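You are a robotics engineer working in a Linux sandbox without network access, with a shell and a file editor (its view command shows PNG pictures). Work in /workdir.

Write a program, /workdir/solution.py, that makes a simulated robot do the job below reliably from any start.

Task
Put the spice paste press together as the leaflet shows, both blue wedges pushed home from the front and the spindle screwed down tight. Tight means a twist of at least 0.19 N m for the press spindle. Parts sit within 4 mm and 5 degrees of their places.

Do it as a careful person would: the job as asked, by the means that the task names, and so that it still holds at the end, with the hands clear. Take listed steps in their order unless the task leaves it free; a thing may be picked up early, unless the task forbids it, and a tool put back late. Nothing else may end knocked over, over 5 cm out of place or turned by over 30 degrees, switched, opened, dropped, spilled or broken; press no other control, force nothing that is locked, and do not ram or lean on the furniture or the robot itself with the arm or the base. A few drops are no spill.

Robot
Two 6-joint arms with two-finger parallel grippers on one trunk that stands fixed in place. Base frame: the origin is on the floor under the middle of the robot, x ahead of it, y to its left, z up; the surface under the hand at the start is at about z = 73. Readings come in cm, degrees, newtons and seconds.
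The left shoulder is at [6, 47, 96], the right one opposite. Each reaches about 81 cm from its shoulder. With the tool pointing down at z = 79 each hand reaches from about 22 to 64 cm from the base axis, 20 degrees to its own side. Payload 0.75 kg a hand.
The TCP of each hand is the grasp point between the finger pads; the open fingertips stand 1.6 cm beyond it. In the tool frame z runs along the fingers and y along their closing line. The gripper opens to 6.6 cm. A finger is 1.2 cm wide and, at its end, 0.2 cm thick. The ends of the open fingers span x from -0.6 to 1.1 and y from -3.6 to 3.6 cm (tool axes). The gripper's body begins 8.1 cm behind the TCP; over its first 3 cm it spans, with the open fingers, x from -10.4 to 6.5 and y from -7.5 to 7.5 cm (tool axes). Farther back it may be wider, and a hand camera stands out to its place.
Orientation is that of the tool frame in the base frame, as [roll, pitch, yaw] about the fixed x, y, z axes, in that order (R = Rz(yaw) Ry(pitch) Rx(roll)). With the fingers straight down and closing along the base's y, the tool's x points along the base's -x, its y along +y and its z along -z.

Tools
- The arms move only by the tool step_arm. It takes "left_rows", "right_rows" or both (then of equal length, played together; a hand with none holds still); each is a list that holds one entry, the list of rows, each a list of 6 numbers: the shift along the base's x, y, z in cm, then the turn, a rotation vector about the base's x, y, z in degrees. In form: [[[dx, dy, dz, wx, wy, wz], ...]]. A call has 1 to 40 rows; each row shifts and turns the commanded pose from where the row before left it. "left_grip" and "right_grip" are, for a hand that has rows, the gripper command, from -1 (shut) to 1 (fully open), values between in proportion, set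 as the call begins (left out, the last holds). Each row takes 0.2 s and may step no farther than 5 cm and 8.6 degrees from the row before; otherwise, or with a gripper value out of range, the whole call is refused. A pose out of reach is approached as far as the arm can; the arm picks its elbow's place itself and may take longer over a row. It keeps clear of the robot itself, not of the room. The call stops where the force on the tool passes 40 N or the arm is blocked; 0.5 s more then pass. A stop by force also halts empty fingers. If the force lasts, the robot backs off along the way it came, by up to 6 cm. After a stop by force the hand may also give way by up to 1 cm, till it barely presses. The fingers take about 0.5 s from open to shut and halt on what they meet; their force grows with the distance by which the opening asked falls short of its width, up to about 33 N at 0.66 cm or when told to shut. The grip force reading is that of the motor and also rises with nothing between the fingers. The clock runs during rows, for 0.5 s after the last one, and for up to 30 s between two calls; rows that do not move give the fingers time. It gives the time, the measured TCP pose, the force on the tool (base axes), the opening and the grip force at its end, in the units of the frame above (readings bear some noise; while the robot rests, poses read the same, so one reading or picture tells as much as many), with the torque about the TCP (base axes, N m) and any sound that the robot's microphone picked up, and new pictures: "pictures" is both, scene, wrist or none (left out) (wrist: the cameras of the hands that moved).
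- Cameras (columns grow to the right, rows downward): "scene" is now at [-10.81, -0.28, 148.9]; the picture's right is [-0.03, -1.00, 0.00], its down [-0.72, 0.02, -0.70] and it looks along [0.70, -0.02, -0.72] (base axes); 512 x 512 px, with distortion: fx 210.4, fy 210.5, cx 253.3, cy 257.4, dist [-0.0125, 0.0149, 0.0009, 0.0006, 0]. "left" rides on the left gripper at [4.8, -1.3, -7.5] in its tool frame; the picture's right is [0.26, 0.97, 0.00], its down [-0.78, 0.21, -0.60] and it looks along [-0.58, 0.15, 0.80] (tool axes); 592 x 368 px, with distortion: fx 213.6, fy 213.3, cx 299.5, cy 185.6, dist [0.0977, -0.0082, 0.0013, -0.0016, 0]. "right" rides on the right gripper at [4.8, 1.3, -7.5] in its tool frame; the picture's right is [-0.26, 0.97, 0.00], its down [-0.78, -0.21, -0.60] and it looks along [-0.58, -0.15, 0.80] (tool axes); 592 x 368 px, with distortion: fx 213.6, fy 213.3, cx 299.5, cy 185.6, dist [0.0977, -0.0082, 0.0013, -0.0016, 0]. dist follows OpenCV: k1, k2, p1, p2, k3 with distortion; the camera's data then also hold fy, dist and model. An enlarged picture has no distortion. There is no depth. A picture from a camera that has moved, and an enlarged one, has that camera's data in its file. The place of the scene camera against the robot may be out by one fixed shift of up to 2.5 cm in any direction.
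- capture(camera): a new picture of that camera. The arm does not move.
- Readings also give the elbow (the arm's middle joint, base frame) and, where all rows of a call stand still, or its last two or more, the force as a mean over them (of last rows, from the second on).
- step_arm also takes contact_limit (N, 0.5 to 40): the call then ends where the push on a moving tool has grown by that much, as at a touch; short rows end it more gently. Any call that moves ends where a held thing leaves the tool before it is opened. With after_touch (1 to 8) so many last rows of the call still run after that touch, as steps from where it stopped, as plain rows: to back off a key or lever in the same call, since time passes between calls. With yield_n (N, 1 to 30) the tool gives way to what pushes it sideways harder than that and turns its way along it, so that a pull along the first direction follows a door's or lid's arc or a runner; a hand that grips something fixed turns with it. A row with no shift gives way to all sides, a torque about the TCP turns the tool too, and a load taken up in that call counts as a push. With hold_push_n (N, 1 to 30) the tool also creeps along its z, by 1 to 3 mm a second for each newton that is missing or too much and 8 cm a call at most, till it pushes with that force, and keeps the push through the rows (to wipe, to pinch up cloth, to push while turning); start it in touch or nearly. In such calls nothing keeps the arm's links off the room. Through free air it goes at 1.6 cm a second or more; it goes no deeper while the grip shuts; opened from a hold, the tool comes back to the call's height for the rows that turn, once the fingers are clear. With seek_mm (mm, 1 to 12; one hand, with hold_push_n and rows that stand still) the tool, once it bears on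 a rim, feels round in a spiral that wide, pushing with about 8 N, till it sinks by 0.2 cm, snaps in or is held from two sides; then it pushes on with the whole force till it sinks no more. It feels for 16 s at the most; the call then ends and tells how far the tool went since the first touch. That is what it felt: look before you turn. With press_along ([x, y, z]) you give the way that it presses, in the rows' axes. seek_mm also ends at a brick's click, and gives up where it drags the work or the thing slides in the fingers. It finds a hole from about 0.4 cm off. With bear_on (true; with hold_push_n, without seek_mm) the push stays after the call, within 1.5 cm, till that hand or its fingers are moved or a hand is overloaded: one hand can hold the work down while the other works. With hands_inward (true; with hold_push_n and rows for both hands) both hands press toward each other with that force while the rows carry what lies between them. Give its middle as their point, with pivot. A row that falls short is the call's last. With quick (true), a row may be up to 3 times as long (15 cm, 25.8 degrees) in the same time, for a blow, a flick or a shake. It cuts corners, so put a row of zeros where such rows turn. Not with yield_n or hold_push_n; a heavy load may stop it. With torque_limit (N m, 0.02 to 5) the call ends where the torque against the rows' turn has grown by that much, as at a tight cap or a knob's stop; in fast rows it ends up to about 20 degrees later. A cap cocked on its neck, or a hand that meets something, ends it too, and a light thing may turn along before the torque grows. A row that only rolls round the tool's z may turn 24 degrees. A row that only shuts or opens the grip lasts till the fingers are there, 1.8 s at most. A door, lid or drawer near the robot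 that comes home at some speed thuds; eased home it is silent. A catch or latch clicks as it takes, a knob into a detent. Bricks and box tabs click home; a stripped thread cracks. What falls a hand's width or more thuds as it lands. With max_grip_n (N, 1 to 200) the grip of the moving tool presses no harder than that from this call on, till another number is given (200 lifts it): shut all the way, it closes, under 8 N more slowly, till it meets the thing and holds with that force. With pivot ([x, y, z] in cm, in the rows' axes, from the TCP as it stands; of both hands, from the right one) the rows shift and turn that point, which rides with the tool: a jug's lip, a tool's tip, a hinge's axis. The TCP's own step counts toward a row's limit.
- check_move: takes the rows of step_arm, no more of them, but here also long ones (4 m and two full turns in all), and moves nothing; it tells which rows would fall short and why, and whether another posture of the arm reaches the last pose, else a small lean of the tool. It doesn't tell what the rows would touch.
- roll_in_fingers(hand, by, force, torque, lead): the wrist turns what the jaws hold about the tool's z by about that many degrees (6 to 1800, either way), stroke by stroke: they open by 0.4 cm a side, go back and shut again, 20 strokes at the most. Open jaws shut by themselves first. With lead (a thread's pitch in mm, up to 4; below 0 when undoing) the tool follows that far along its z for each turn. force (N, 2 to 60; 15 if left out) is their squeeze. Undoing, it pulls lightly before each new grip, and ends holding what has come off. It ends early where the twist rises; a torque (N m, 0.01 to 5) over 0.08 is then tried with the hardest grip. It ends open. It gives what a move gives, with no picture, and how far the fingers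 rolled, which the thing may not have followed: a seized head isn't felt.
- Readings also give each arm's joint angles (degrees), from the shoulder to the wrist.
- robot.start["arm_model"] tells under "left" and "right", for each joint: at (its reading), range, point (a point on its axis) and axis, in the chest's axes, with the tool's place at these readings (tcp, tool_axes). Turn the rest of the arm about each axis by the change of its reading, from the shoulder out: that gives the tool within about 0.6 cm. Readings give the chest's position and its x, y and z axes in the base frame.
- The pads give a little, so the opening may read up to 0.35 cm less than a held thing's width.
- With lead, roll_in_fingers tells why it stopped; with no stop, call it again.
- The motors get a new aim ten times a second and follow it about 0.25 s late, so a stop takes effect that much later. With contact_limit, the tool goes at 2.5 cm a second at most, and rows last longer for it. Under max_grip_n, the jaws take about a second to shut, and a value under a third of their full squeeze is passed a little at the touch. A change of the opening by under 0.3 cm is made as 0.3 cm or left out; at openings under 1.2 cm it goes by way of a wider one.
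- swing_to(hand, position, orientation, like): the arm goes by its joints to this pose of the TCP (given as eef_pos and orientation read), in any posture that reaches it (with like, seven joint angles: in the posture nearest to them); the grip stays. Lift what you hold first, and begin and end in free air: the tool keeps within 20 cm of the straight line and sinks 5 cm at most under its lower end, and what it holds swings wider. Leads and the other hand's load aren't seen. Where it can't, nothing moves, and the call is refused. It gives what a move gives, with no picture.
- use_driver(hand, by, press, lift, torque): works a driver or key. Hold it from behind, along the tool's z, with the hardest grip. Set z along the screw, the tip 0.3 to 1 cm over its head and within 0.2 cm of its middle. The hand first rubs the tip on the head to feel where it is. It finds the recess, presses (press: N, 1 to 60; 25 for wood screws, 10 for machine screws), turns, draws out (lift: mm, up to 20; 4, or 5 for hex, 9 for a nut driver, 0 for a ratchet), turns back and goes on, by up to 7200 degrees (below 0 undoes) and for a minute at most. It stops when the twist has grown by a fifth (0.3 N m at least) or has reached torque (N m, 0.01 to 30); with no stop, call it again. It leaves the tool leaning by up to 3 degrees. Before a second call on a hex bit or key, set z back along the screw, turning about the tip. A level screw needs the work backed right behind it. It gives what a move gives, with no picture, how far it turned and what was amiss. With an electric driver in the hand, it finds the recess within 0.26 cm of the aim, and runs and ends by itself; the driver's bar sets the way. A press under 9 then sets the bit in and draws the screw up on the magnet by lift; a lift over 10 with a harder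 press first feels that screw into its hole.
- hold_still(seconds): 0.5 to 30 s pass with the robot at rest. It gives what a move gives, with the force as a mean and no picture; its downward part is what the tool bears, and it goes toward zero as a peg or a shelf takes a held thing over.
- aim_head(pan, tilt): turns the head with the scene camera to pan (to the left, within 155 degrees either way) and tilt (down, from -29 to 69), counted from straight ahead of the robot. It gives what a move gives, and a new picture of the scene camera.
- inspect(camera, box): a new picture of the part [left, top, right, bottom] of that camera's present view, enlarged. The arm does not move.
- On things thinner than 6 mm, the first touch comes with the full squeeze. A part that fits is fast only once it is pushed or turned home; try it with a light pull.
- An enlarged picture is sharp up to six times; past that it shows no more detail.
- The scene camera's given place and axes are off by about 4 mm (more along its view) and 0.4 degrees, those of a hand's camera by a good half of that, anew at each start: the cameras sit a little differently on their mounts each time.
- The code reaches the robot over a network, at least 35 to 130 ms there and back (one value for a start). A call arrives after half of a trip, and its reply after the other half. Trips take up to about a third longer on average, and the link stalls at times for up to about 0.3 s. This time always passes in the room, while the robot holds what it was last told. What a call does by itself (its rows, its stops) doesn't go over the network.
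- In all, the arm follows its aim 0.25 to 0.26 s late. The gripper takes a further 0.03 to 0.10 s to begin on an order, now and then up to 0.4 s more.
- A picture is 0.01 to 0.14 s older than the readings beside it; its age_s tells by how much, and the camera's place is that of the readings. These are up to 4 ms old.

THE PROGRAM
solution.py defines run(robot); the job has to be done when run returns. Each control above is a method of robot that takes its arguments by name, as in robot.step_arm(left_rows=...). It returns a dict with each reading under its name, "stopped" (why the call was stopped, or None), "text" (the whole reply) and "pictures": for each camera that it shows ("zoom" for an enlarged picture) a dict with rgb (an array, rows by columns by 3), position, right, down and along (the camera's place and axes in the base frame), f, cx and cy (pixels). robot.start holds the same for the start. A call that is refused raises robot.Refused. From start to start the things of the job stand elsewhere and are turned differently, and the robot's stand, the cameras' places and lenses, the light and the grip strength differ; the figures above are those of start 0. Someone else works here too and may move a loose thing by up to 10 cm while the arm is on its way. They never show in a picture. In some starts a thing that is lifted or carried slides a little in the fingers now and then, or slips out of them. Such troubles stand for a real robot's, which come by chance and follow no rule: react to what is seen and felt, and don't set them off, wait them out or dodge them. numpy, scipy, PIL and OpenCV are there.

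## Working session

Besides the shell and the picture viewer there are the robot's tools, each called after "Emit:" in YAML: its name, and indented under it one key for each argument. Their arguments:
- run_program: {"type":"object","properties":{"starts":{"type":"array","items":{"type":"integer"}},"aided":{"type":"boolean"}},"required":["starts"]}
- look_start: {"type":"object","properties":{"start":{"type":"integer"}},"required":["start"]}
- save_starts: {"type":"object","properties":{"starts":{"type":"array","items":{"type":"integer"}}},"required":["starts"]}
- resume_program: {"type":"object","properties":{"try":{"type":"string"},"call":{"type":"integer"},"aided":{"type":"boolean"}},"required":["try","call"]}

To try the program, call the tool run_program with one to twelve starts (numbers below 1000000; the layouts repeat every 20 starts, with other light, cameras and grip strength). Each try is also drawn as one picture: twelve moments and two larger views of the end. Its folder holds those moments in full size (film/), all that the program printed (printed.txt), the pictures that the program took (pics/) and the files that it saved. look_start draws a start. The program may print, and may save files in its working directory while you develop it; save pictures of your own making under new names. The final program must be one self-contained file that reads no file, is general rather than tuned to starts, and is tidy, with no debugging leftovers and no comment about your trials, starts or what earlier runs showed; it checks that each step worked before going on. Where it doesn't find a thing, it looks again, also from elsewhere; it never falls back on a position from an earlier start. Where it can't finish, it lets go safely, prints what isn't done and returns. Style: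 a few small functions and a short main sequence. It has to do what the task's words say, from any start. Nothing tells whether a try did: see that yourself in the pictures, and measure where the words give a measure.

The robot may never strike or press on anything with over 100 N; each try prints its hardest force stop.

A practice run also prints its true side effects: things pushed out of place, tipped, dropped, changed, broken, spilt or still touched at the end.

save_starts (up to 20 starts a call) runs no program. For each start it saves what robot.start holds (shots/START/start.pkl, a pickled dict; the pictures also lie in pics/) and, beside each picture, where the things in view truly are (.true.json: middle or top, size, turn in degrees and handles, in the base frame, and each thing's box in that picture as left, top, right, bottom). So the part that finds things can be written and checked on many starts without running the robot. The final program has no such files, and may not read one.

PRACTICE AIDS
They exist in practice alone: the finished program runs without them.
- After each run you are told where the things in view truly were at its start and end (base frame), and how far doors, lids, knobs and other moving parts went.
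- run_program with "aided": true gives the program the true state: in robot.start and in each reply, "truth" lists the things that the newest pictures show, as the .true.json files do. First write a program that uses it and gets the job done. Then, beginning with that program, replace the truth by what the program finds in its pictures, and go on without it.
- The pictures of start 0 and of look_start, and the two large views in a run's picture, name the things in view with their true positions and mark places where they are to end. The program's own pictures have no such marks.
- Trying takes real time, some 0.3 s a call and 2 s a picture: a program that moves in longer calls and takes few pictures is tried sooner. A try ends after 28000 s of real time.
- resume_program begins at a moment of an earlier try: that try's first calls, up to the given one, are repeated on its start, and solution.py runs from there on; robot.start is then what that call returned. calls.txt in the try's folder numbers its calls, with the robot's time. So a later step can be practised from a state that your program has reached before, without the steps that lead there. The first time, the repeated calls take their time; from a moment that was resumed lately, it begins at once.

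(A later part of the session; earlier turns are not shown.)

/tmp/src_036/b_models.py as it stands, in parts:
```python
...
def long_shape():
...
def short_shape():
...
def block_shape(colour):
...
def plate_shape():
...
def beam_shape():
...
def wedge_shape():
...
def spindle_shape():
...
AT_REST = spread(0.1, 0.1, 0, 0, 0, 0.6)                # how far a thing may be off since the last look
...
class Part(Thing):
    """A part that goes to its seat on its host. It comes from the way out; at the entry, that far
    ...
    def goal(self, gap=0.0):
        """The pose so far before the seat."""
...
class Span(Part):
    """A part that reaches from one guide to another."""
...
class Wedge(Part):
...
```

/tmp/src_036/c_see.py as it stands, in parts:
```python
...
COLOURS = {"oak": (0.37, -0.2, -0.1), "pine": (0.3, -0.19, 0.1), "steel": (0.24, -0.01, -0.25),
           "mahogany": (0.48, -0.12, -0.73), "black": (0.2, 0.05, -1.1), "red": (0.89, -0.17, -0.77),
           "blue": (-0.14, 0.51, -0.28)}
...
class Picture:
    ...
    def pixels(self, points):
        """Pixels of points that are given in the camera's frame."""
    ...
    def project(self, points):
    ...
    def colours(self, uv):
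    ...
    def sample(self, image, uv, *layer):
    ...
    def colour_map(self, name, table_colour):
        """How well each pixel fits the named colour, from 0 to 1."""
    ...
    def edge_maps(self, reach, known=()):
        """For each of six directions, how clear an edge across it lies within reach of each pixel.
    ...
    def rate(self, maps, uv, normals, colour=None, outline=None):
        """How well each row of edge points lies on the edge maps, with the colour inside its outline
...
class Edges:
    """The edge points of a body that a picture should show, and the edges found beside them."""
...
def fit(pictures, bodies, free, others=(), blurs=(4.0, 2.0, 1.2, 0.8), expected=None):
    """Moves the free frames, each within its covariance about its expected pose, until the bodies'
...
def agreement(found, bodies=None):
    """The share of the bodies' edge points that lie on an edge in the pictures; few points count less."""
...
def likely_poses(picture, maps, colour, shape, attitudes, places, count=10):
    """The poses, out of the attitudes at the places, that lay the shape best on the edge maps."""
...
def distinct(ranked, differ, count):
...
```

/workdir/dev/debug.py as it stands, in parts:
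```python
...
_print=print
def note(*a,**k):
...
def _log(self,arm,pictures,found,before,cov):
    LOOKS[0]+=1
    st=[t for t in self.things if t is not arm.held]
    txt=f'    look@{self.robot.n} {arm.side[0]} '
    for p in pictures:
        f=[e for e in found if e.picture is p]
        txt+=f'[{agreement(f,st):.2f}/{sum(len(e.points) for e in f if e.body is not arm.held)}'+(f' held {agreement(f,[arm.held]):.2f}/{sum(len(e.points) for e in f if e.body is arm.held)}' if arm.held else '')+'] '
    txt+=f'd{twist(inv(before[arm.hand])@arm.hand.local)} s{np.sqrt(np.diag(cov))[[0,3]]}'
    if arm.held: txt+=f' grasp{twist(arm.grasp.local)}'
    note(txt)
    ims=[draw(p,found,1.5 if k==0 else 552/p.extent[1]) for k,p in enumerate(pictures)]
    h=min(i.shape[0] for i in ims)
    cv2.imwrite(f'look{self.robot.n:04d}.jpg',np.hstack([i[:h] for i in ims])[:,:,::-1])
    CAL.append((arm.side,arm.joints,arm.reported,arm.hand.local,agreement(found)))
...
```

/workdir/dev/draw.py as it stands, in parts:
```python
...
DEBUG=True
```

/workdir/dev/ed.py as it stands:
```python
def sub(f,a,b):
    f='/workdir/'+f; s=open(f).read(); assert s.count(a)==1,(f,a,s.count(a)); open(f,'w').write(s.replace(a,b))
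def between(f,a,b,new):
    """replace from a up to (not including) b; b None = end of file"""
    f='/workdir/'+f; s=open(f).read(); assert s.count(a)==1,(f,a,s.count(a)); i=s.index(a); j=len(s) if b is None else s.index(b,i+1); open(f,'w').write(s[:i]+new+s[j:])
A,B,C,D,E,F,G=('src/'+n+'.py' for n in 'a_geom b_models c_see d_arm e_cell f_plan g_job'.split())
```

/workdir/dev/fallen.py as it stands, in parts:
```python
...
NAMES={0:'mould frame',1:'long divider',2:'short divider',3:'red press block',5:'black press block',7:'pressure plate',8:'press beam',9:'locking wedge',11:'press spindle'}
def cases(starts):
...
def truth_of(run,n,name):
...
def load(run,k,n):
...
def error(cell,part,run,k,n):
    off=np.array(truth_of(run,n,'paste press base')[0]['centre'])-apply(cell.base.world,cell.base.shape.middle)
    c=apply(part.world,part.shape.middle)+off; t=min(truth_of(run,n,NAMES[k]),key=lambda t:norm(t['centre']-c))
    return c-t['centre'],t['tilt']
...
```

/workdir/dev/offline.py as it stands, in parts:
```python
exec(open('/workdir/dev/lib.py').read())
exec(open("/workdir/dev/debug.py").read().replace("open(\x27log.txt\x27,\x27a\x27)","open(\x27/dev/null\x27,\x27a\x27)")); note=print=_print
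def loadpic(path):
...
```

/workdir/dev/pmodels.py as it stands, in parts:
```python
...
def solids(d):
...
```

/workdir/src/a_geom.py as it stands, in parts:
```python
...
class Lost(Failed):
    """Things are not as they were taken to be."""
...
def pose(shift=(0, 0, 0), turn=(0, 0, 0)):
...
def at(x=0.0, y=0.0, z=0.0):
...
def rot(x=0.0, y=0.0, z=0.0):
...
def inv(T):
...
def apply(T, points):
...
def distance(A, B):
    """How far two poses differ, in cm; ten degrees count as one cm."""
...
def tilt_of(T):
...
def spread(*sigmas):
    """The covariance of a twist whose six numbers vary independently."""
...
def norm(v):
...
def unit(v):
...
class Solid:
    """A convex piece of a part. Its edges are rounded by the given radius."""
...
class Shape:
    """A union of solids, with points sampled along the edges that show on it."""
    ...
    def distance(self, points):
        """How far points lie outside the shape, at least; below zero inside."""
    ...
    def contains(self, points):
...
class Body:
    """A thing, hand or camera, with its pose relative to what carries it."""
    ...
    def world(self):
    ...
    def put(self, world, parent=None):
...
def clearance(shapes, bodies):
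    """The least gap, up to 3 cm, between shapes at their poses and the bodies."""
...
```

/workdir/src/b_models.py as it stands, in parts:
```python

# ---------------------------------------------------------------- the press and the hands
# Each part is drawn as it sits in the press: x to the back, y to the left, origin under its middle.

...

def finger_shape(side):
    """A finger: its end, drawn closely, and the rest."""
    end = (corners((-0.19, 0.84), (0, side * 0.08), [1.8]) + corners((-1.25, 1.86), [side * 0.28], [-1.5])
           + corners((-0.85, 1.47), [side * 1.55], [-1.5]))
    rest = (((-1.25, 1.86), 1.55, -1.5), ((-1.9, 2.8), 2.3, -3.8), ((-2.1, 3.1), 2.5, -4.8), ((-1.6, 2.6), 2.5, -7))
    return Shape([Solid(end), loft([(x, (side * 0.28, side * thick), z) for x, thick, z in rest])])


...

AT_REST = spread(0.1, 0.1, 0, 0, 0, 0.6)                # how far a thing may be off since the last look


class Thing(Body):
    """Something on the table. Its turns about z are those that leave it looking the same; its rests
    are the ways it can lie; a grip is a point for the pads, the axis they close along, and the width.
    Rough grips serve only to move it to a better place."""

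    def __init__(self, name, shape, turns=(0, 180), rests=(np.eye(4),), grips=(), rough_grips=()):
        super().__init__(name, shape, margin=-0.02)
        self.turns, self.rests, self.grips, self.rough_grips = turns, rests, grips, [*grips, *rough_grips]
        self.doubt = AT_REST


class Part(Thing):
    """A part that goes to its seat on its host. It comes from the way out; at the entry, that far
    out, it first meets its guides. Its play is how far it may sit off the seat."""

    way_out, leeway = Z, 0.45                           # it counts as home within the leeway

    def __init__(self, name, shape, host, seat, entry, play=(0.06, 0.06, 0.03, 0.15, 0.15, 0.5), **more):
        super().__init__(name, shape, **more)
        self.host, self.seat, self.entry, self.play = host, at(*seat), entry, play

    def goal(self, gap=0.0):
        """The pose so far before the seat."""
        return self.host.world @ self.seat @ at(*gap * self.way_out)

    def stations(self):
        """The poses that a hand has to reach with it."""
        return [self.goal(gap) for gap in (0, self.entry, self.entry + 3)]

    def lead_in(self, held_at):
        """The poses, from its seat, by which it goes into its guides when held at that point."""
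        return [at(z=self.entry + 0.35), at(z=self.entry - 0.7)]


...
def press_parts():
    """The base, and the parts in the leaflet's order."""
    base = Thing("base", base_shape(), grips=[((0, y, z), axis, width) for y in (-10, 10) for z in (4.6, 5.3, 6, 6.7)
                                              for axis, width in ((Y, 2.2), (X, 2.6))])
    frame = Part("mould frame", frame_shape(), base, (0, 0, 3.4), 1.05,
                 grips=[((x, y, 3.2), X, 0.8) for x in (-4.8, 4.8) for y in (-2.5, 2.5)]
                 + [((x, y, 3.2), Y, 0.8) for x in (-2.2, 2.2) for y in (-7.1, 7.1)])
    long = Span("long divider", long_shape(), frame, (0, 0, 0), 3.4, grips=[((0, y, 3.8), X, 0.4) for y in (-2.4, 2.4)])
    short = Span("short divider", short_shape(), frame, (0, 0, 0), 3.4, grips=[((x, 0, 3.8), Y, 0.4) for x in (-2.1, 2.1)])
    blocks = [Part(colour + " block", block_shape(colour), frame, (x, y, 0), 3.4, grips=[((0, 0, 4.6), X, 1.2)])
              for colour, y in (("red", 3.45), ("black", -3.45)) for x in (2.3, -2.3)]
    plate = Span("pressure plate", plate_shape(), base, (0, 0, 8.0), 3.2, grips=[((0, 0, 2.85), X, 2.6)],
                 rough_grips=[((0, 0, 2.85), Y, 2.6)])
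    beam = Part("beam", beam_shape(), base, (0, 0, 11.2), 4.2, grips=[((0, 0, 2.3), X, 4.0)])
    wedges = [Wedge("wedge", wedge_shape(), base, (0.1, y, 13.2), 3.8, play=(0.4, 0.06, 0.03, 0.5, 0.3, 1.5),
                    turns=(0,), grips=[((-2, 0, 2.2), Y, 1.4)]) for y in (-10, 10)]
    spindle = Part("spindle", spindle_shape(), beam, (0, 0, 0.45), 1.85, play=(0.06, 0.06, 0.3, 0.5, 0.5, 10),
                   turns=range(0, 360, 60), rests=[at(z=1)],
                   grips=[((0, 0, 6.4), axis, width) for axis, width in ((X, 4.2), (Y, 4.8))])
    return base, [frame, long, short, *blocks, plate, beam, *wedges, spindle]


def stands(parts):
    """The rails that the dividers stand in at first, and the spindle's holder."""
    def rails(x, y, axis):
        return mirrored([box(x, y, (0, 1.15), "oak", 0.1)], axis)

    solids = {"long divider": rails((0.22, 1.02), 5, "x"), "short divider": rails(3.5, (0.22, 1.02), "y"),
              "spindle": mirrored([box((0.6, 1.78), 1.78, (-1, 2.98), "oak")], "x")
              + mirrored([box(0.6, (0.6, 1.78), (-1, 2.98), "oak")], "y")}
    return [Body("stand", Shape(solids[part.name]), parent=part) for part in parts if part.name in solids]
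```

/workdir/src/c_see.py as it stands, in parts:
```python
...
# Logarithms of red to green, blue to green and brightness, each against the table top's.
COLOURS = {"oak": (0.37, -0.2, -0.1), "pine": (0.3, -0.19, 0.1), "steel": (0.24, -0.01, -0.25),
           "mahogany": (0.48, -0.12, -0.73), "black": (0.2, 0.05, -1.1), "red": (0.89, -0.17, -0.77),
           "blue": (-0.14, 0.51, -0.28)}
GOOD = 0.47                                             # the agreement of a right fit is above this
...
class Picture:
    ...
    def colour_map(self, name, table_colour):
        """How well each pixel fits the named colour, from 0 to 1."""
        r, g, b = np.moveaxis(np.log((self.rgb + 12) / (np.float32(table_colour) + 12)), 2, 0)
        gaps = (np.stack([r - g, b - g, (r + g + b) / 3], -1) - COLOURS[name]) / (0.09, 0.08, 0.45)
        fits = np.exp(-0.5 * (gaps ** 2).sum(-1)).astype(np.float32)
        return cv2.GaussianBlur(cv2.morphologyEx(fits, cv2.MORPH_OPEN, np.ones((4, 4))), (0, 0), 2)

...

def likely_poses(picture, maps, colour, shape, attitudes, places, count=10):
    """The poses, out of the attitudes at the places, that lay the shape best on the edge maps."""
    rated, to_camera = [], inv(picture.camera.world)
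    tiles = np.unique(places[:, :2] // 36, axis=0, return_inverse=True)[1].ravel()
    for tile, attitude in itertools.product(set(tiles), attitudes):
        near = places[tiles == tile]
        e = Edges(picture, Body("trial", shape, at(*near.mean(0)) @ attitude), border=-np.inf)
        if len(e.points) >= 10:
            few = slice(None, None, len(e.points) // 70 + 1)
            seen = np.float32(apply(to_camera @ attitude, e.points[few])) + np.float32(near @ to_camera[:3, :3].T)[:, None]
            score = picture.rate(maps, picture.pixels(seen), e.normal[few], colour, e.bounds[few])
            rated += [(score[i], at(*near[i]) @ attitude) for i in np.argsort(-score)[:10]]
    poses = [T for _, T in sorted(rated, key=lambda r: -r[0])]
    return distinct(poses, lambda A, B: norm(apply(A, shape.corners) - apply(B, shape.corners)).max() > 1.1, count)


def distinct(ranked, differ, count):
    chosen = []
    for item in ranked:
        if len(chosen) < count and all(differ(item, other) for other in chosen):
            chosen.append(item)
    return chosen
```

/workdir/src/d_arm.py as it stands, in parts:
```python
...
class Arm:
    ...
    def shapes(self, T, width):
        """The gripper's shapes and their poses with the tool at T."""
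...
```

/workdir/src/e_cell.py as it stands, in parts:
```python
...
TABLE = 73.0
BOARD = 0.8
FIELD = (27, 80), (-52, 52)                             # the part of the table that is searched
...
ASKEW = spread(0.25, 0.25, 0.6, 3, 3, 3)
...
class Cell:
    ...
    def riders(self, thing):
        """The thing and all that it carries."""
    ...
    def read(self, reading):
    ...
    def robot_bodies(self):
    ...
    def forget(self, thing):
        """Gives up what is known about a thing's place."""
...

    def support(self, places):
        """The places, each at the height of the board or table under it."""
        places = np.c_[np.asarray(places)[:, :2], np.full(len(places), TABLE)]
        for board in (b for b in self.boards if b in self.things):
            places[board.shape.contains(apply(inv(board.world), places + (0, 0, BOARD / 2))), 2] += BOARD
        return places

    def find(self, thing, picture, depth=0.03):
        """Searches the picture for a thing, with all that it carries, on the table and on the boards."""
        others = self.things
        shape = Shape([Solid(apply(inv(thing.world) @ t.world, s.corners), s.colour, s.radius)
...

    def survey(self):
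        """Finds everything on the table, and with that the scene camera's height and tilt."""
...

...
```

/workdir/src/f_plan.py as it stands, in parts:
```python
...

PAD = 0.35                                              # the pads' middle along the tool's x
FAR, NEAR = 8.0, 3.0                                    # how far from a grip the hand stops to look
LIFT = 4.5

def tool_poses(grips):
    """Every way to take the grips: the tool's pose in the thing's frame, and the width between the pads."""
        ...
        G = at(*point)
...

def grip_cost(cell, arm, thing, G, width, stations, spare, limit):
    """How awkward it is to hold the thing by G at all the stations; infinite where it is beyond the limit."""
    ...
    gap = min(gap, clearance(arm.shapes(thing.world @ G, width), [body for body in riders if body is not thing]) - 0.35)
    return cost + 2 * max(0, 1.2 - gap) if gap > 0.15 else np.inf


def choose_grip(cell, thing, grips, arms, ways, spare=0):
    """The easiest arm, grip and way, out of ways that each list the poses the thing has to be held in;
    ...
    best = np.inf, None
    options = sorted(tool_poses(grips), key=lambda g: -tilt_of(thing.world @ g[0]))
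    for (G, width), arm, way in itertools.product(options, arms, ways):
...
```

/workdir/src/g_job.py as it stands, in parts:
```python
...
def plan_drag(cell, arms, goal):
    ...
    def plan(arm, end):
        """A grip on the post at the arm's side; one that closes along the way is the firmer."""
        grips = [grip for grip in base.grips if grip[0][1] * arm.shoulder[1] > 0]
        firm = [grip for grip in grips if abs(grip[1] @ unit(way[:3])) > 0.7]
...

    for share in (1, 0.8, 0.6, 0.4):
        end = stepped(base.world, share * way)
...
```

```bash
cd /workdir; cat > /tmp/e.py <<'E'
exec(open('/workdir/dev/ed.py').read())
between(E,'    def find(self, thing, picture, depth=0.03):','    def survey(','''    def find(self, thing, picture, rests, cov):
        """Searches the picture for a thing, with all that it carries, lying in about one of the rests
        on the table or a board. Gives how well it fits, and its pose."""
        others = self.things
        shape = Shape([Solid(apply(inv(thing.world) @ t.world, s.corners), s.colour, s.radius)
                       for t in self.riders(thing) for s in t.shape.solids])
        colour = picture.colour_map(shape.solids[0].colour, self.table_colour)
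        maps = picture.edge_maps(5, [Edges(picture, t, others, 2) for t in others])
        places = self.support(list(itertools.product(*(np.arange(*side, 0.8) for side in FIELD))))
        to_colour = cv2.distanceTransform(np.uint8(colour < 0.4), cv2.DIST_L2, 3) * 85 / picture.focus[0]
        places = places[picture.sample(to_colour, picture.project(places)) < 2.5 + shape.size / 2]
        places = places[norm(places[:, :2] - thing.world[:2, 3]) < REACH]
        yaws = np.arange(0, 360, min(15, 70 / shape.size))
        best = 0.0, None
        global CANDS; CANDS=[]
        for T in likely_poses(picture, maps, colour, shape, [rot(z=a) @ rest for rest in rests for a in yaws], places, COUNT):
            middle = Body("middle", local=at(*apply(T, shape.middle)))
            trial = Body(thing.name, shape, inv(middle.local) @ T, middle)
            found, _ = fit([picture], [trial], {middle: cov}, others + self.robot_bodies(), (6, 3, 1.5, 0.8))
            if agreement(found) > 0.4:
                score = agreement(found) + picture.rate(maps, found[0].uv, found[0].normal, colour, found[0].bounds)
                CANDS.append((score,agreement(found),trial.world,T,len(found[0].uv)))
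                if score > best[0]:
                    best = score, trial.world
        return best

''')
E
cp src/e_cell.py /tmp/e_cell_keep.py; python3 /tmp/e.py; cat > /tmp/f1.py <<'E'
__name__='x'
exec(open('/workdir/dev/fallen.py').read())
REACH,COUNT=25,30
def resting(shape,R):
    P=apply(R,shape.corners); return at(*-apply(R,shape.middle)[:2],-P[:,2].min())@R
def falls(part):
    angles=(12,25,60,90,120,180)
    Rs=[rot()]+[rot(*a*ax) for ax in (X,Y) for a in angles for a in ((a,-a) if len(part.turns)==1 and a<180 else (a,))]
    out=[resting(part.shape,R) for R in Rs]
    return [T for T in out if apply(T,part.shape.middle)[2]<4.2]
res={}
for run,k,n in cases(map(int,sys.argv[2:])):
    cell,part,pic=load(run,k,n)
    off=np.array(truth_of(run,n,'paste press base')[0]['centre'])-apply(cell.base.world,cell.base.shape.middle)
    c=apply(part.world,part.shape.middle)+off; tr=min(truth_of(run,n,NAMES[k]),key=lambda t:norm(t['centre']-c))
    if tr['tilt']==0 and part in cell.things: continue
    cell.forget(part); part.put(at(*(tr['centre']-off+(4,-5,0))))
    t=time.time(); rs=falls(part)
    score,T=cell.find(part,pic,rs,spread(1,1,1,10,10,8))
    C=sorted(CANDS,key=lambda c:-c[0]); res[run,k,n]=C,off,tr
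    def txt(c): return '%.2f/%.2f/%d t%.0f %s'%(c[0],c[1],c[4],tilt_of(c[2]),np.round(apply(c[2],part.shape.middle)+off-tr['centre'],1))
    _print(run[-1],part.name[:7],n,'tilt',tr['tilt'],len(rs),'%.0fs'%(time.time()-t),' | '.join(txt(c) for c in C[:2]),flush=True)
pickle.dump(res,open(sys.argv[1],'wb'))
E
(OMP_NUM_THREADS=1 python3 /tmp/f1.py /tmp/c1.pkl 0 1 2 3 4 9 > /tmp/o1.txt 2>&1 & OMP_NUM_THREADS=1 python3 /tmp/f1.py /tmp/c2.pkl 5 6 7 8 > /tmp/o2.txt 2>&1; wait); cat /tmp/o1.txt /tmp/o2.txt
```

```text
0 mould f 89 tilt 7 6 8s 1.19/0.64/487 t173 [ 0.2  0.  -0. ] | 1.19/0.64/485 t7 [ 0.1  0.  -0. ]
0 short d 114 tilt 90 10 2s 1.21/0.65/34 t176 [13.8 16.4  2. ] | 1.13/0.65/38 t8 [14.  14.7  1.9]
1 spindle 55 tilt 180 13 5s 1.29/0.58/46 t72 [ 1.6  0.4 -2.2] | 1.27/0.55/36 t44 [-0.4 -0.3 -1.9]
2 beam 79 tilt 174 9 15s 1.44/0.79/315 t175 [ 0.5 -0.2 -0.7] | 1.44/0.78/322 t175 [ 0.4 -0.2 -0.6]
2 short d 151 tilt 117 10 4s 1.08/0.56/88 t33 [23.3  4.4 -0.2] | 1.08/0.60/150 t108 [-0.6 -0.3  0.7]
3 spindle 76 tilt 180 13 4s 1.33/0.61/50 t64 [ 1.2 -0.4 -2.6] | 1.28/0.58/50 t64 [ 0.5  0.3 -2.1]
3 short d 100 tilt 119 10 3s 1.15/0.72/52 t47 [27.   2.3 -1.6] | 1.08/0.50/51 t31 [26.   6.  -0.3]
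4 spindle 32 tilt 90 13 4s 1.34/0.57/49 t62 [-0.7 -0.5 -0.7] | 1.31/0.56/51 t62 [-1.4 -0.4 -0.2]
4 black b 57 tilt 0 13 3s 1.43/0.77/65 t0 [-0.3 -0.   0.2] | 1.42/0.77/64 t0 [-0.2 -0.   0.1]
4 wedge 79 tilt 90 23 2s 1.28/0.77/95 t89 [-0.1  0.1 -0. ] | 1.20/0.76/70 t2 [ 6.2 -0.7  0.5]
4 mould f 102 tilt 20 6 8s 1.25/0.73/391 t20 [-0.1  0.   0. ] | 1.25/0.74/391 t20 [-0.  0. -0.]
4 short d 144 tilt 119 10 4s 1.28/0.71/37 t175 [4.2 0.4 0.2] | 1.26/0.67/37 t28 [4.4 0.6 0.8]
9 long di 34 tilt 118 9 4s 1.33/0.75/89 t137 [-0.7  0.2  0. ] | 1.32/0.76/123 t40 [-1.1 -0.4  0.3]
9 short d 108 tilt 90 10 2s 1.27/0.71/93 t45 [12.3  6.3  1.6] | 1.23/0.76/97 t50 [12.3  7.7  1.4]
9 red blo 156 tilt 8 13 3s 1.74/0.80/79 t139 [ 0.3  0.  -1.3] | 1.73/0.79/78 t140 [ 0.1 -0.3 -1.1]
5 long di 30 tilt 90 9 6s 1.26/0.77/127 t40 [ 0.2  0.2 -0.8] | 1.26/0.76/118 t140 [-0.   0.  -0.6]
5 red blo 77 tilt 120 13 3s 1.44/0.75/122 t123 [ 0.4 -0.3 -0.8] | 1.43/0.74/119 t123 [ 0.3 -0.3 -0.7]
5 short d 119 tilt 90 10 2s 1.01/0.55/88 t47 [5.4 8.8 1. ] | 0.90/0.59/104 t27 [9.4 6.1 1.2]
6 long di 99 tilt 90 9 5s 1.23/0.80/202 t89 [-0.1  0.   0. ] | 1.21/0.72/93 t130 [ 24.4 -12.1  -0.2]
7 mould f 32 tilt 14 6 8s 1.44/0.73/525 t166 [0.1 0.1 0. ] | 1.44/0.73/525 t166 [0.1 0.1 0. ]
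7 short d 55 tilt 3 10 3s 1.05/0.55/128 t18 [-0.7  0.9  0.7] | 1.03/0.57/122 t4 [ 0.3  0.2 -0.2]
7 spindle 79 tilt 90 13 5s 1.32/0.64/47 t59 [-1.4  0.4 -0.3] | 1.32/0.65/48 t30 [-2.9 -0.2 -0.3]
8 spindle 30 tilt 180 13 5s 1.22/0.53/36 t49 [-0.7 -0.1 -1.6] | 1.21/0.54/36 t49 [ 0.2  0.3 -2.6]
8 long di 74 tilt 113 9 5s 1.38/0.71/114 t45 [-1.3 -0.4  0.3] | 1.37/0.71/92 t135 [-1.3 -1.   0.2]
8 beam 122 tilt 35 9 13s 1.40/0.72/319 t145 [ 0.2 -0.4 -0.6] | 1.34/0.73/352 t35 [ 0.2 -0.2 -0.3]
8 short d 146 tilt 90 10 3s 1.40/0.73/72 t135 [12.5  4.8  1.8] | 1.27/0.60/48 t43 [12.6  6.6  1.6]
```

```bash
cd /workdir; cat > /tmp/f2.py <<'E'
__name__='x'
exec(open('/workdir/dev/fallen.py').read())
for run,k,n in cases(range(10)):
    if k not in (1,2): continue
    cell,part,pic=load(run,k,n)
    off=np.array(truth_of(run,n,'paste press base')[0]['centre'])-apply(cell.base.world,cell.base.shape.middle)
    tr=truth_of(run,n,NAMES[k])[0]
    P=np.array(tr['centre'])-off+np.array([(0,d,0) for d in (-2,-1.5,1.5,2)])
    c=np.median(pic.colours(pic.project(P)),0); r,g,b=np.log((c+12)/(cell.table_colour+12))
    _print(run[-1],k,tr['tilt'],tr['centre'],np.round([r-g,b-g,(r+g+b)/3],2),np.round(pic.sample(pic.colour_map('steel',cell.table_colour),pic.project(P)),1))
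E
python3 /tmp/f2.py
```

```text
0 2 90 [41.4, 22.8, 73.2] [0.15 0.1  0.08] [0.2 0.2 0.2 0.2]
2 1 0 [54.6, 37.1, 75.5] [ 0.34 -0.08 -0.38] [0.4 0.4 0.3 0.3]
2 2 117 [50.8, 37.3, 74.7] [ 0.32 -0.08 -0.38] [0.5 0.5 0.4 0.4]
3 2 119 [47.0, 42.3, 74.8] [0.14 0.1  0.16] [0.1 0.1 0.1 0.1]
4 2 119 [53.9, 37.4, 74.8] [ 0.32 -0.08 -0.03] [0.1 0.1 0.5 0.5]
5 1 90 [54.5, 36.9, 75.2] [0.14 0.13 0.36] [0. 0. 0. 0.]
5 2 90 [46.8, 29.0, 74.0] [0.14 0.12 0.32] [0.1 0.1 0.  0. ]
6 1 90 [49.4, 28.2, 74.0] [0.14 0.12 0.01] [0.1 0.1 0.1 0.1]
6 2 0 [49.4, 40.8, 75.5] [ 0.27 -0.07 -0.3 ] [0.7 0.8 0.7 0.7]
7 2 3 [53.8, 32.5, 76.7] [ 0.25 -0.06 -0.21] [0.6 0.8 0.8 0.8]
8 1 113 [62.1, 37.5, 74.6] [ 0.31 -0.19 -0.2 ] [0.1 0.1 0.1 0.1]
8 2 90 [48.1, 32.3, 73.2] [0.15 0.11 0.09] [0.2 0.1 0.1 0.1]
9 1 118 [56.4, 42.4, 74.8] [ 0.31 -0.17 -0.25] [0.1 0.1 0.1 0.1]
9 2 90 [43.3, 34.8, 73.2] [0.13 0.1  0.08] [0.1 0.1 0.2 0.2]
```

```bash
cd /workdir; cp /tmp/e_cell_keep.py src/e_cell.py; grep -oh "Looking again.*" runs/03[56]_start*/log.txt | sed 's/row [0-9]*//; s/at [0-9]* N.*//' | sort | uniq -c | sort -rn; grep -h "  seat .* free" runs/03[56]_start*/log.txt | cut -c1-100; grep -h "^  seat" runs/036_start*/log.txt | awk '{print $2}' | sort -n | head -12 | tr '\n' ' '
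```

```text
      6 Looking again: stopped in  (right hand): the held thing left the tool
      5 Looking again: the long divider was not found
      3 Looking again: stopped in  (right hand): the force on the tool passed its limit 
      2 Looking again: the wedge is not where it was
      2 Looking again: the fingers do not hold the base
      1 Looking again: the red block did not go in
      1 Looking again: the pressure plate cannot be brought to its place
      1 Looking again: the mould frame is not where it was
      1 Looking again: the black block is not where it was
0.52 0.52 0.53 0.54 0.55 0.57 0.58 0.58 0.59 0.61 0.61 0.62 
```

```bash
cd /workdir; f=$(grep -l "long divider was not found" runs/03[56]_start*/log.txt); echo $f; grep -v "look@\|truth" $f | grep -B12 -A6 -m1 "long divider was not found" | cut -c1-200
```

```text
runs/035_start27/log.txt
  push [0.  0.  2.5]: out 3.57 off 0.31 [-0.03  0.25  2.63  4.94 -0.06 -0.18] [2.1 4.9 1.6]
  align [-0.01 -0.02  3.55]: out 0.62 off 0.29 [ 0.03  0.28  0.38  1.23 -0.28 -0.14]
  align [-0.01 -0.02  3.55]: out 0.00 off 0.12 [-0.07 -0.08 -0.03 -0.19  0.02  0.1 ]
  align [-0.01 -0.02  3.55]: out -0.05 off 0.08 [ 0.05 -0.03 -0.07  0.05 -0.12  0.1 ]
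  slipped 0.35 0.78 [-0.33  0.17  0.08 -0.37 12.26 -0.09]
  push [-0.01 -0.02  2.5 ]: out 3.66 off 0.18 [ 0.02  0.1   2.44  6.48 -0.15  0.17] [2.3 4.8 2. ]
  slipped 0.36 0.78 [ 0.32  0.   -0.09 -0.75  5.55 -1.89]
  align [0.04 0.01 3.55]: out 0.89 off 0.82 [-0.47 -0.1  -0.06  4.95 -0.42  1.7 ]
   !! call 492 step_arm ['stopped in row 3 (right hand): the held thing left the tool; the commanded pose is now the measured one']
Looking again: stopped in row 3 (right hand): the held thing left the tool
== lost: call 493 t=1040s
gone: long divider
long  0.84 Looking again: the long divider was not found
== lost: call 503 t=1058s
gone: long divider
long  0.85 Looking again: the long divider was not found
== lost: call 511 t=1078s
gone: long divider
long  0.84 Looking again: the long divider was not found
```

```bash
cd /workdir; cat > /tmp/e.py <<'E'
exec(open('/workdir/dev/ed.py').read())
# ---- models
between(B,'AT_REST = spread','class Part(Thing):','''AT_REST = spread(0.1, 0.1, 0, 0, 0, 0.6)                # how far a thing may be off since the last look


def tool_poses(grips, back=0.0):
    """Every way to take the grips, each a point for the pads, the axis they close along, and the width.
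    Gives the tool's poses, so far back along the fingers, with the widths."""
    holds = []
    for (point, axis, width), sign, lean in itertools.product(grips, (1, -1), np.arange(-180, 180, 7.5)):
        y, z = sign * axis, apply(rot(*axis * lean), X if axis[2] else -Z)
        G = at(*point)
        G[:3, :3] = np.c_[np.cross(y, z), y, z]
        holds.append((G @ at(-PAD, 0, -back), width))
    return holds


class Thing(Body):
    """Something on the table. Its turns about z are those that leave it looking the same."""

    def __init__(self, name, shape, turns=(0, 180), grips=(), raised=0.0):
        super().__init__(name, shape)
        self.turns, self.holds, self.upright, self.doubt = turns, tool_poses(grips), at(z=raised), AT_REST


''')
sub(B,'''    out, it first meets its guides. Its play is how far it may sit off the seat."""
''','''    out, it first meets its guides. Its play is how far it may sit off the seat. Rough holds serve
    only to bring it into a better position."""
''')
between(B,'    def __init__(self, name, shape, host, seat, entry, play','    def goal(','''    def __init__(self, name, shape, host, seat, entry, play=(0.06, 0.06, 0.03, 0.15, 0.15, 0.5), rough=(), **more):
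        super().__init__(name, shape, **more)
        self.host, self.seat, self.entry, self.play = host, at(*seat), entry, play
        self.rough_holds = [*self.holds, *rough]

    def rests(self):
        """About the ways it may lie or lean after a fall, over the origin. Broad parts do not turn over."""
        broad = np.ptp(self.shape.corners, axis=0)[:2].min() > 6
        angles = (12, 25) if broad else (12, 25, 60, 90, 120, 150, 180)
        rests = [rot()] + [rot(*axis * angle * sign) for axis in (X, Y) for angle in angles
                           for sign in ((1,) if 180 in self.turns else (1, -1))]
        rests = [at(*-apply(R, self.shape.middle)[:2], -apply(R, self.shape.corners)[:, 2].min()) @ R for R in rests]
        return [self.upright] + [T for T in rests if apply(T, self.shape.middle)[2] < 4]

''')
between(B,'    long = Span("long divider"','def stands(','''    long = Span("long divider", long_shape(), frame, (0, 0, 0), 3.4, grips=[((0, y, 3.8), X, 0.4) for y in (-2.4, 2.4)],
                rough=tool_poses([((0, y, 1.7), Z, 3.4) for y in (-2.2, 2.2, -4.2, 4.2)], TIPS + 0.55))
    short = Span("short divider", short_shape(), frame, (0, 0, 0), 3.4, grips=[((x, 0, 3.8), Y, 0.4) for x in (-2.1, 2.1)],
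                 rough=tool_poses([((x, 0, 1.7), Z, 3.4) for x in (-2.1, 2.1, -3.8, 3.8)], TIPS + 0.55))
    rough = tool_poses([((0, 0, 3.5), X, 1.2), ((0, 0, 3.5), Y, 3.2), ((0, 0, 1.1), X, 4.0)], 1.2)
    blocks = [Part(colour + " block", block_shape(colour), frame, (x, y, 0), 3.4, grips=[((0, 0, 4.6), X, 1.2)], rough=rough)
              for colour, y in (("red", 3.45), ("black", -3.45)) for x in (2.3, -2.3)]
    plate = Span("pressure plate", plate_shape(), base, (0, 0, 8.0), 3.2, grips=[((0, 0, 2.85), X, 2.6)],
                 rough=tool_poses([((0, 0, 2.85), Y, 2.6)]))
    beam = Part("beam", beam_shape(), base, (0, 0, 11.2), 4.2, grips=[((0, 0, 2.3), X, 4.0)],
                rough=tool_poses([((0, y, 1), axis, width) for y in (-4.5, 4.5) for axis, width in ((X, 4.0), (Z, 2.0))], 1.4))
    rough = tool_poses([((-1.9, 0, 1.3), X, 2.0), ((1.3, 0, 0.35), Y, 0.7), ((1.3, 0, 0.35), Z, 0.7)], 1.5)
    wedges = [Wedge("wedge", wedge_shape(), base, (0.1, y, 13.2), 3.8, play=(0.4, 0.06, 0.03, 0.5, 0.3, 1.5),
                    turns=(0,), grips=[((-2, 0, 2.2), Y, 1.4)], rough=rough) for y in (-10, 10)]
    spindle = Part("spindle", spindle_shape(), beam, (0, 0, 0.45), 1.85, play=(0.06, 0.06, 0.3, 0.5, 0.5, 10),
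                   turns=range(0, 360, 60), raised=1.0, grips=[((0, 0, 6.4), X, 4.2), ((0, 0, 6.4), Y, 4.8)],
                   rough=tool_poses([((0, 0, 1.4), Y, 1.1)], 0.6))
    return base, [frame, long, short, *blocks, plate, beam, *wedges, spindle]


''')
sub(A,'''# ---------------------------------------------------------------- the press and the hands
''','''# ---------------------------------------------------------------- the press and the hands
''') if False else None
sub(B,'def finger_shape(side):','''PAD, TIPS = 0.35, 1.8                                   # the pads' middle along the tool's x, and their ends along its z


def finger_shape(side):''')
sub(B,'(0, side * 0.08), [1.8])','(0, side * 0.08), [TIPS])')
sub(B,'def stands(parts):','''STANDING_ALONE = "mould frame", "red block", "black block", "pressure plate", "beam", "wedge"


def stands(parts):''') if False else None
# ---- seeing
sub(C,'''COLOURS = {"oak": (0.37, -0.2, -0.1), "pine": (0.3, -0.19, 0.1), "steel": (0.24, -0.01, -0.25),
           "mahogany": (0.48, -0.12, -0.73), "black": (0.2, 0.05, -1.1), "red": (0.89, -0.17, -0.77),
           "blue": (-0.14, 0.51, -0.28)}''','''COLOURS = {"oak": [(0.37, -0.2, -0.1)], "pine": [(0.3, -0.19, 0.1)], "mahogany": [(0.48, -0.12, -0.73)],
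           "black": [(0.2, 0.05, -1.1)], "red": [(0.89, -0.17, -0.77)], "blue": [(-0.14, 0.51, -0.28)],
           "steel": [(0.24, -0.01, -0.25), (0.31, -0.12, -0.3), (0.14, 0.11, 0.15)]}''')
sub(C,'''        gaps = (np.stack([r - g, b - g, (r + g + b) / 3], -1) - COLOURS[name]) / (0.09, 0.08, 0.45)
        fits = np.exp(-0.5 * (gaps ** 2).sum(-1)).astype(np.float32)
''','''        tints = np.stack([r - g, b - g, (r + g + b) / 3], -1)
        gap = np.min([norm((tints - tint) / (0.09, 0.08, 0.45)) for tint in COLOURS[name]], 0)
        fits = np.exp(-0.5 * gap ** 2).astype(np.float32)
''')
between(C,'def likely_poses(','def distinct(','''def likely_poses(clues, shape, attitudes, places, count):
    """The poses, out of the attitudes at the places, that lay the shape best on the clues:
    pictures, each with its edge maps and its colour map."""
    def rate(attitude, near, picture, maps, colour):
        e = Edges(picture, Body("trial", shape, at(*near.mean(0)) @ attitude), border=-np.inf)
        if len(e.points) < 10:
            return np.zeros(len(near))
        few, to_camera = slice(None, None, len(e.points) // 70 + 1), inv(picture.camera.world)
        seen = np.float32(apply(to_camera @ attitude, e.points[few])) + np.float32(near @ to_camera[:3, :3].T)[:, None]
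        return picture.rate(maps, picture.pixels(seen), e.normal[few], colour, e.bounds[few])

    rated, tiles = [], np.unique((places[:, :2] - places[:, :2].min(0)) // 36, axis=0, return_inverse=True)[1].ravel()
    for tile, attitude in itertools.product(set(tiles), attitudes):
        near = places[tiles == tile]
        score = sum(rate(attitude, near, *clue) for clue in clues)
        rated += [(score[i], near[i], attitude) for i in np.argsort(-score)[:10]]
    poses = [at(*place) @ attitude for _, place, attitude in sorted(rated, key=lambda r: -r[0])[:2000]]
    return distinct(poses, lambda A, B: norm(apply(A, shape.corners) - apply(B, shape.corners)).max() > 1.1, count)


''')
# ---- cell
between(E,'    def support(self, places):','    def survey(','''    def places(self):
        """Points all over the field, each at the height of the board or table under it."""
        places = np.array(list(itertools.product(*(np.arange(*side, 0.8) for side in FIELD), [TABLE])))
        for board in (b for b in self.boards if b in self.things):
            places[board.shape.contains(apply(inv(board.world), places + (0, 0, BOARD / 2))), 2] += BOARD
        return places

    def sightings(self, thing, pictures, places, rests, cov, count):
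        """The poses in which the pictures may show a thing with all that it carries, lying about
        in one of the rests at one of the places. Each comes with its score, the best first."""
        known, scene = self.things, pictures[0]
        shape = Shape([Solid(apply(inv(thing.world) @ t.world, s.corners), s.colour, s.radius)
                       for t in self.riders(thing) for s in t.shape.solids])
        colour = scene.colour_map(shape.solids[0].colour, self.table_colour)
        clues = {p: (p, p.edge_maps(5, [Edges(p, t, known, 2) for t in known]), colour if p is scene else None) for p in pictures}
        to_colour = cv2.distanceTransform(np.uint8(colour < 0.4), cv2.DIST_L2, 3) * 85 / scene.focus[0]
        places = places[scene.sample(to_colour, scene.project(places)) < 2.5 + shape.size / 2]
        attitudes = [rot(z=yaw) @ rest for rest in rests
                     for yaw in np.arange(0, 360 / (len(thing.turns) if rest[2, 2] == 1 else 1), min(15, 70 / shape.size))]
        seen = []
        for T in likely_poses(clues.values(), shape, attitudes, places, count) if len(places) else ():
            middle = Body("middle", local=at(*apply(T, shape.middle)))
            trial = Body(thing.name, shape, inv(middle.local) @ T, middle)
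            found, _ = fit(pictures, [trial], {middle: cov}, known, (6, 3, 1.5, 0.8))
            if agreement(found) > 0.4 and clearance([(shape, trial.world)], known) > -0.35 - cov[2, 2] / 4:
                scores = [agreement([e]) + e.picture.rate(clues[e.picture][1], e.uv, e.normal, clues[e.picture][2], e.bounds) for e in found]
                seen.append((sum(scores) / len(pictures), trial.world))
                DEBUG and CANDS.append((seen[-1][0], trial.world, [(round(s, 2), round(agreement([e]), 2), len(e.uv)) for s, e in zip(scores, found)]))
        return sorted(seen, key=lambda s: -s[0])

    def settle(self, thing, T):
        """Takes a thing to be at T."""
        thing.put(min((T @ rot(z=turn) for turn in thing.turns), key=lambda P: distance(P, thing.world)))
        self.things = self.things + self.riders(thing)

    def find(self, thing, picture, depth=0.03):
        """Searches the picture for a thing that stands upright on the table or on a board."""
        seen = self.sightings(thing, [picture], self.places(), [thing.upright], spread(1, 1, depth, 0, 0, 8), 10)
        DEBUG and note(thing.name[:5], seen and round(seen[0][0], 2), end=" ")
        if not seen or seen[0][0] < 0.92:
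            raise Lost(f"the {thing.name} was not found")
        T = seen[0][1]
        self.settle(thing, T if thing in self.parts else at(z=TABLE - T[2, 3]) @ T)

''')
sub(E,'''        if arm.held:
            free[arm.grasp] =''','''        free |= {other.grasp: ASKEW for other in self.arms if other.held}
        if arm.held:
            free[arm.grasp] =''')
# ---- plan
between(F,"PAD = 0.35 ","FAR, NEAR",'')
between(F,'def tool_poses(grips):','def grip_cost(','')
sub(F,'def choose_grip(cell, thing, grips, arms, ways, spare=0):','def choose_grip(cell, thing, holds, arms, ways, spare=0):')
sub(F,'sorted(tool_poses(grips), key','sorted(holds, key')
sub(F,'''    return cost + 2 * max(0, 1.2 - gap)''','''    giver = [body for other in cell.arms if other.held is thing for body in (other.hand, *other.fingers)]
    gap = min(gap, *(clearance(arm.shapes(T, width + 2.2), giver) - 0.3 for T in (tools[0], tools[-1])))
    return cost + 2 * max(0, 1.2 - gap)''')
between(G,'        grips = [grip for grip in base.grips','    for share in (1, 0.8','''        holds = [(G, width) for G, width in base.holds if G[1, 3] * arm.shoulder[1] > 0]
        firm = [(G, width) for G, width in holds if abs(G[:3, 1] @ unit(way[:3])) > 0.7]
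        return choose_grip(cell, base, firm, [arm], [[base.world, end]]) or choose_grip(cell, base, holds, [arm], [[base.world, end]])

''')
sub('dev/debug.py','CAL=[]\n','CAL=[]; CANDS=[]\n')
E
python3 /tmp/e.py; grep -n "\.grips\|rough_grips\|\.rests\|support(" src/*.py dev/*.py | cut -c1-170
```

```text
src/g_job.py:159:    plan = choose_grip(cell, part, part.grips, cell.arms, ways(part, part.world, seats), STEADY)
src/g_job.py:163:        plan = choose_grip(cell, part, part.rough_grips, cell.arms, ways(part, part.world, [spot]))
src/g_job.py:164:        if plan and choose_grip(cell, part, part.grips, cell.arms, ways(part, spot, seats), STEADY):
dev/plan.py:11:        p=choose_grip(cell,part,part.grips,cell.arms,ways(part,part.world,seats),STEADY)
dev/plan.py:14:                p=choose_grip(cell,part,part.rough_grips,cell.arms,ways(part,part.world,[spot]))
dev/plan.py:15:                if p and choose_grip(cell,part,part.grips,cell.arms,ways(part,spot,seats),STEADY): print('  via',twist(spot)); break
dev/t4.py:2:    plan=choose_grip(cell,part,part.grips,cell.arms,ways(part,part.world,[]))
```

```bash
cd /workdir; git status 2>/dev/null | head -3; grep -n "def sightings\|def places\|def settle\|def find\|def rests\|def tool_poses\|TIPS\|giver" src/*.py | cut -c1-150; sed -n 108,170p src/g_job.py
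```

```text
src/b_models.py:62:PAD, TIPS = 0.35, 1.8                                   # the pads' middle along the tool's x, and their ends along its z
src/b_models.py:67:    end = (corners((-0.19, 0.84), (0, side * 0.08), [TIPS]) + corners((-1.25, 1.86), [side * 0.28], [-1.5])
src/b_models.py:83:def tool_poses(grips, back=0.0):
src/b_models.py:115:    def rests(self):
src/b_models.py:167:                rough=tool_poses([((0, y, 1.7), Z, 3.4) for y in (-2.2, 2.2, -4.2, 4.2)], TIPS + 0.55))
src/b_models.py:169:                 rough=tool_poses([((x, 0, 1.7), Z, 3.4) for x in (-2.1, 2.1, -3.8, 3.8)], TIPS + 0.55))
src/e_cell.py:189:    def places(self):
src/e_cell.py:196:    def sightings(self, thing, pictures, places, rests, cov, count):
src/e_cell.py:219:    def settle(self, thing, T):
src/e_cell.py:224:    def find(self, thing, picture, depth=0.03):
src/f_plan.py:27:    giver = [body for other in cell.arms if other.held is thing for body in (other.hand, *other.fingers)]
src/f_plan.py:28:    gap = min(gap, *(clearance(arm.shapes(T, width + 2.2), giver) - 0.3 for T in (tools[0], tools[-1])))
def ways(part, start, stations):
    return [[T, at(z=LIFT) @ T, *stations] for T in (start @ rot(z=turn) for turn in part.turns)]


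def pick(cell, part, plan):
    """Takes the part up as planned. Gives the arm."""
    arm, G, width, way = plan
    part.put(way[0])
    make_room(cell, arm)
    approach(cell, arm, part, G, width)
    cell.grip({arm: 0})
    DEBUG and note("closed", arm.width, width)
    if abs(arm.width + 0.1 - width) > 0.4:
        raise Lost(f"the fingers missed the {part.name}")
    arm.held, arm.grasp.local = part, np.eye(4)
    part.put(part.world, arm.grasp)
    part.local = at(y=-(part.local @ G)[1, 3]) @ part.local     # the fingers have centred it
    cell.reach({arm: at(z=LIFT) @ arm.hand.world}, within=1, tries=2, pace=1.5)
    cell.look(arm)
    return arm


def release(cell, arm, T, host=None):
    arm.held.put(T, host)
    arm.held = None
    withdraw(cell, [arm])


def set_down(cell, arm, spot):
    part = arm.held
    travel(cell, arm, in_hand(arm, at(z=3) @ spot))
    cell.look(arm)
    cell.reach({arm: in_hand(arm, at(z=0.7) @ spot)}, pace=1.5)
    cell.move({arm: in_hand(arm, at(z=-0.5) @ spot)}, pace=0.5, touching=True)
    cell.look(arm)
    release(cell, arm, at(*part.world[:2, 3], TABLE) @ rot(z=yaw_of(part.world)))


def put_aside(cell, arm):
    """Sets the load down on the nearest free spot."""
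    spots = [T for T in free_spots(cell, arm.held) if reaches(arm, [T]) and room(cell, arm, in_hand(arm, at(z=0.5) @ T)) > 0.3]
    if not spots:
        raise Failed(f"no place was found for the {arm.held.name}")
    set_down(cell, arm, spots[0])


def fetch(cell, part):
    """Picks the part up in a grip that suits its seat, if need be after moving it to a better place."""
    if part not in cell.things:
        raise Lost(f"the {part.name} was not found")
    seats = part.stations()
    plan = choose_grip(cell, part, part.grips, cell.arms, ways(part, part.world, seats), STEADY)
    if plan:
        return pick(cell, part, plan)
    for spot in free_spots(cell, part):
        plan = choose_grip(cell, part, part.rough_grips, cell.arms, ways(part, part.world, [spot]))
        if plan and choose_grip(cell, part, part.grips, cell.arms, ways(part, spot, seats), STEADY):
            set_down(cell, pick(cell, part, plan), spot)
            return fetch(cell, part)
    raise Failed(f"no way was found to hold the {part.name}")


def offset(part, target):
```

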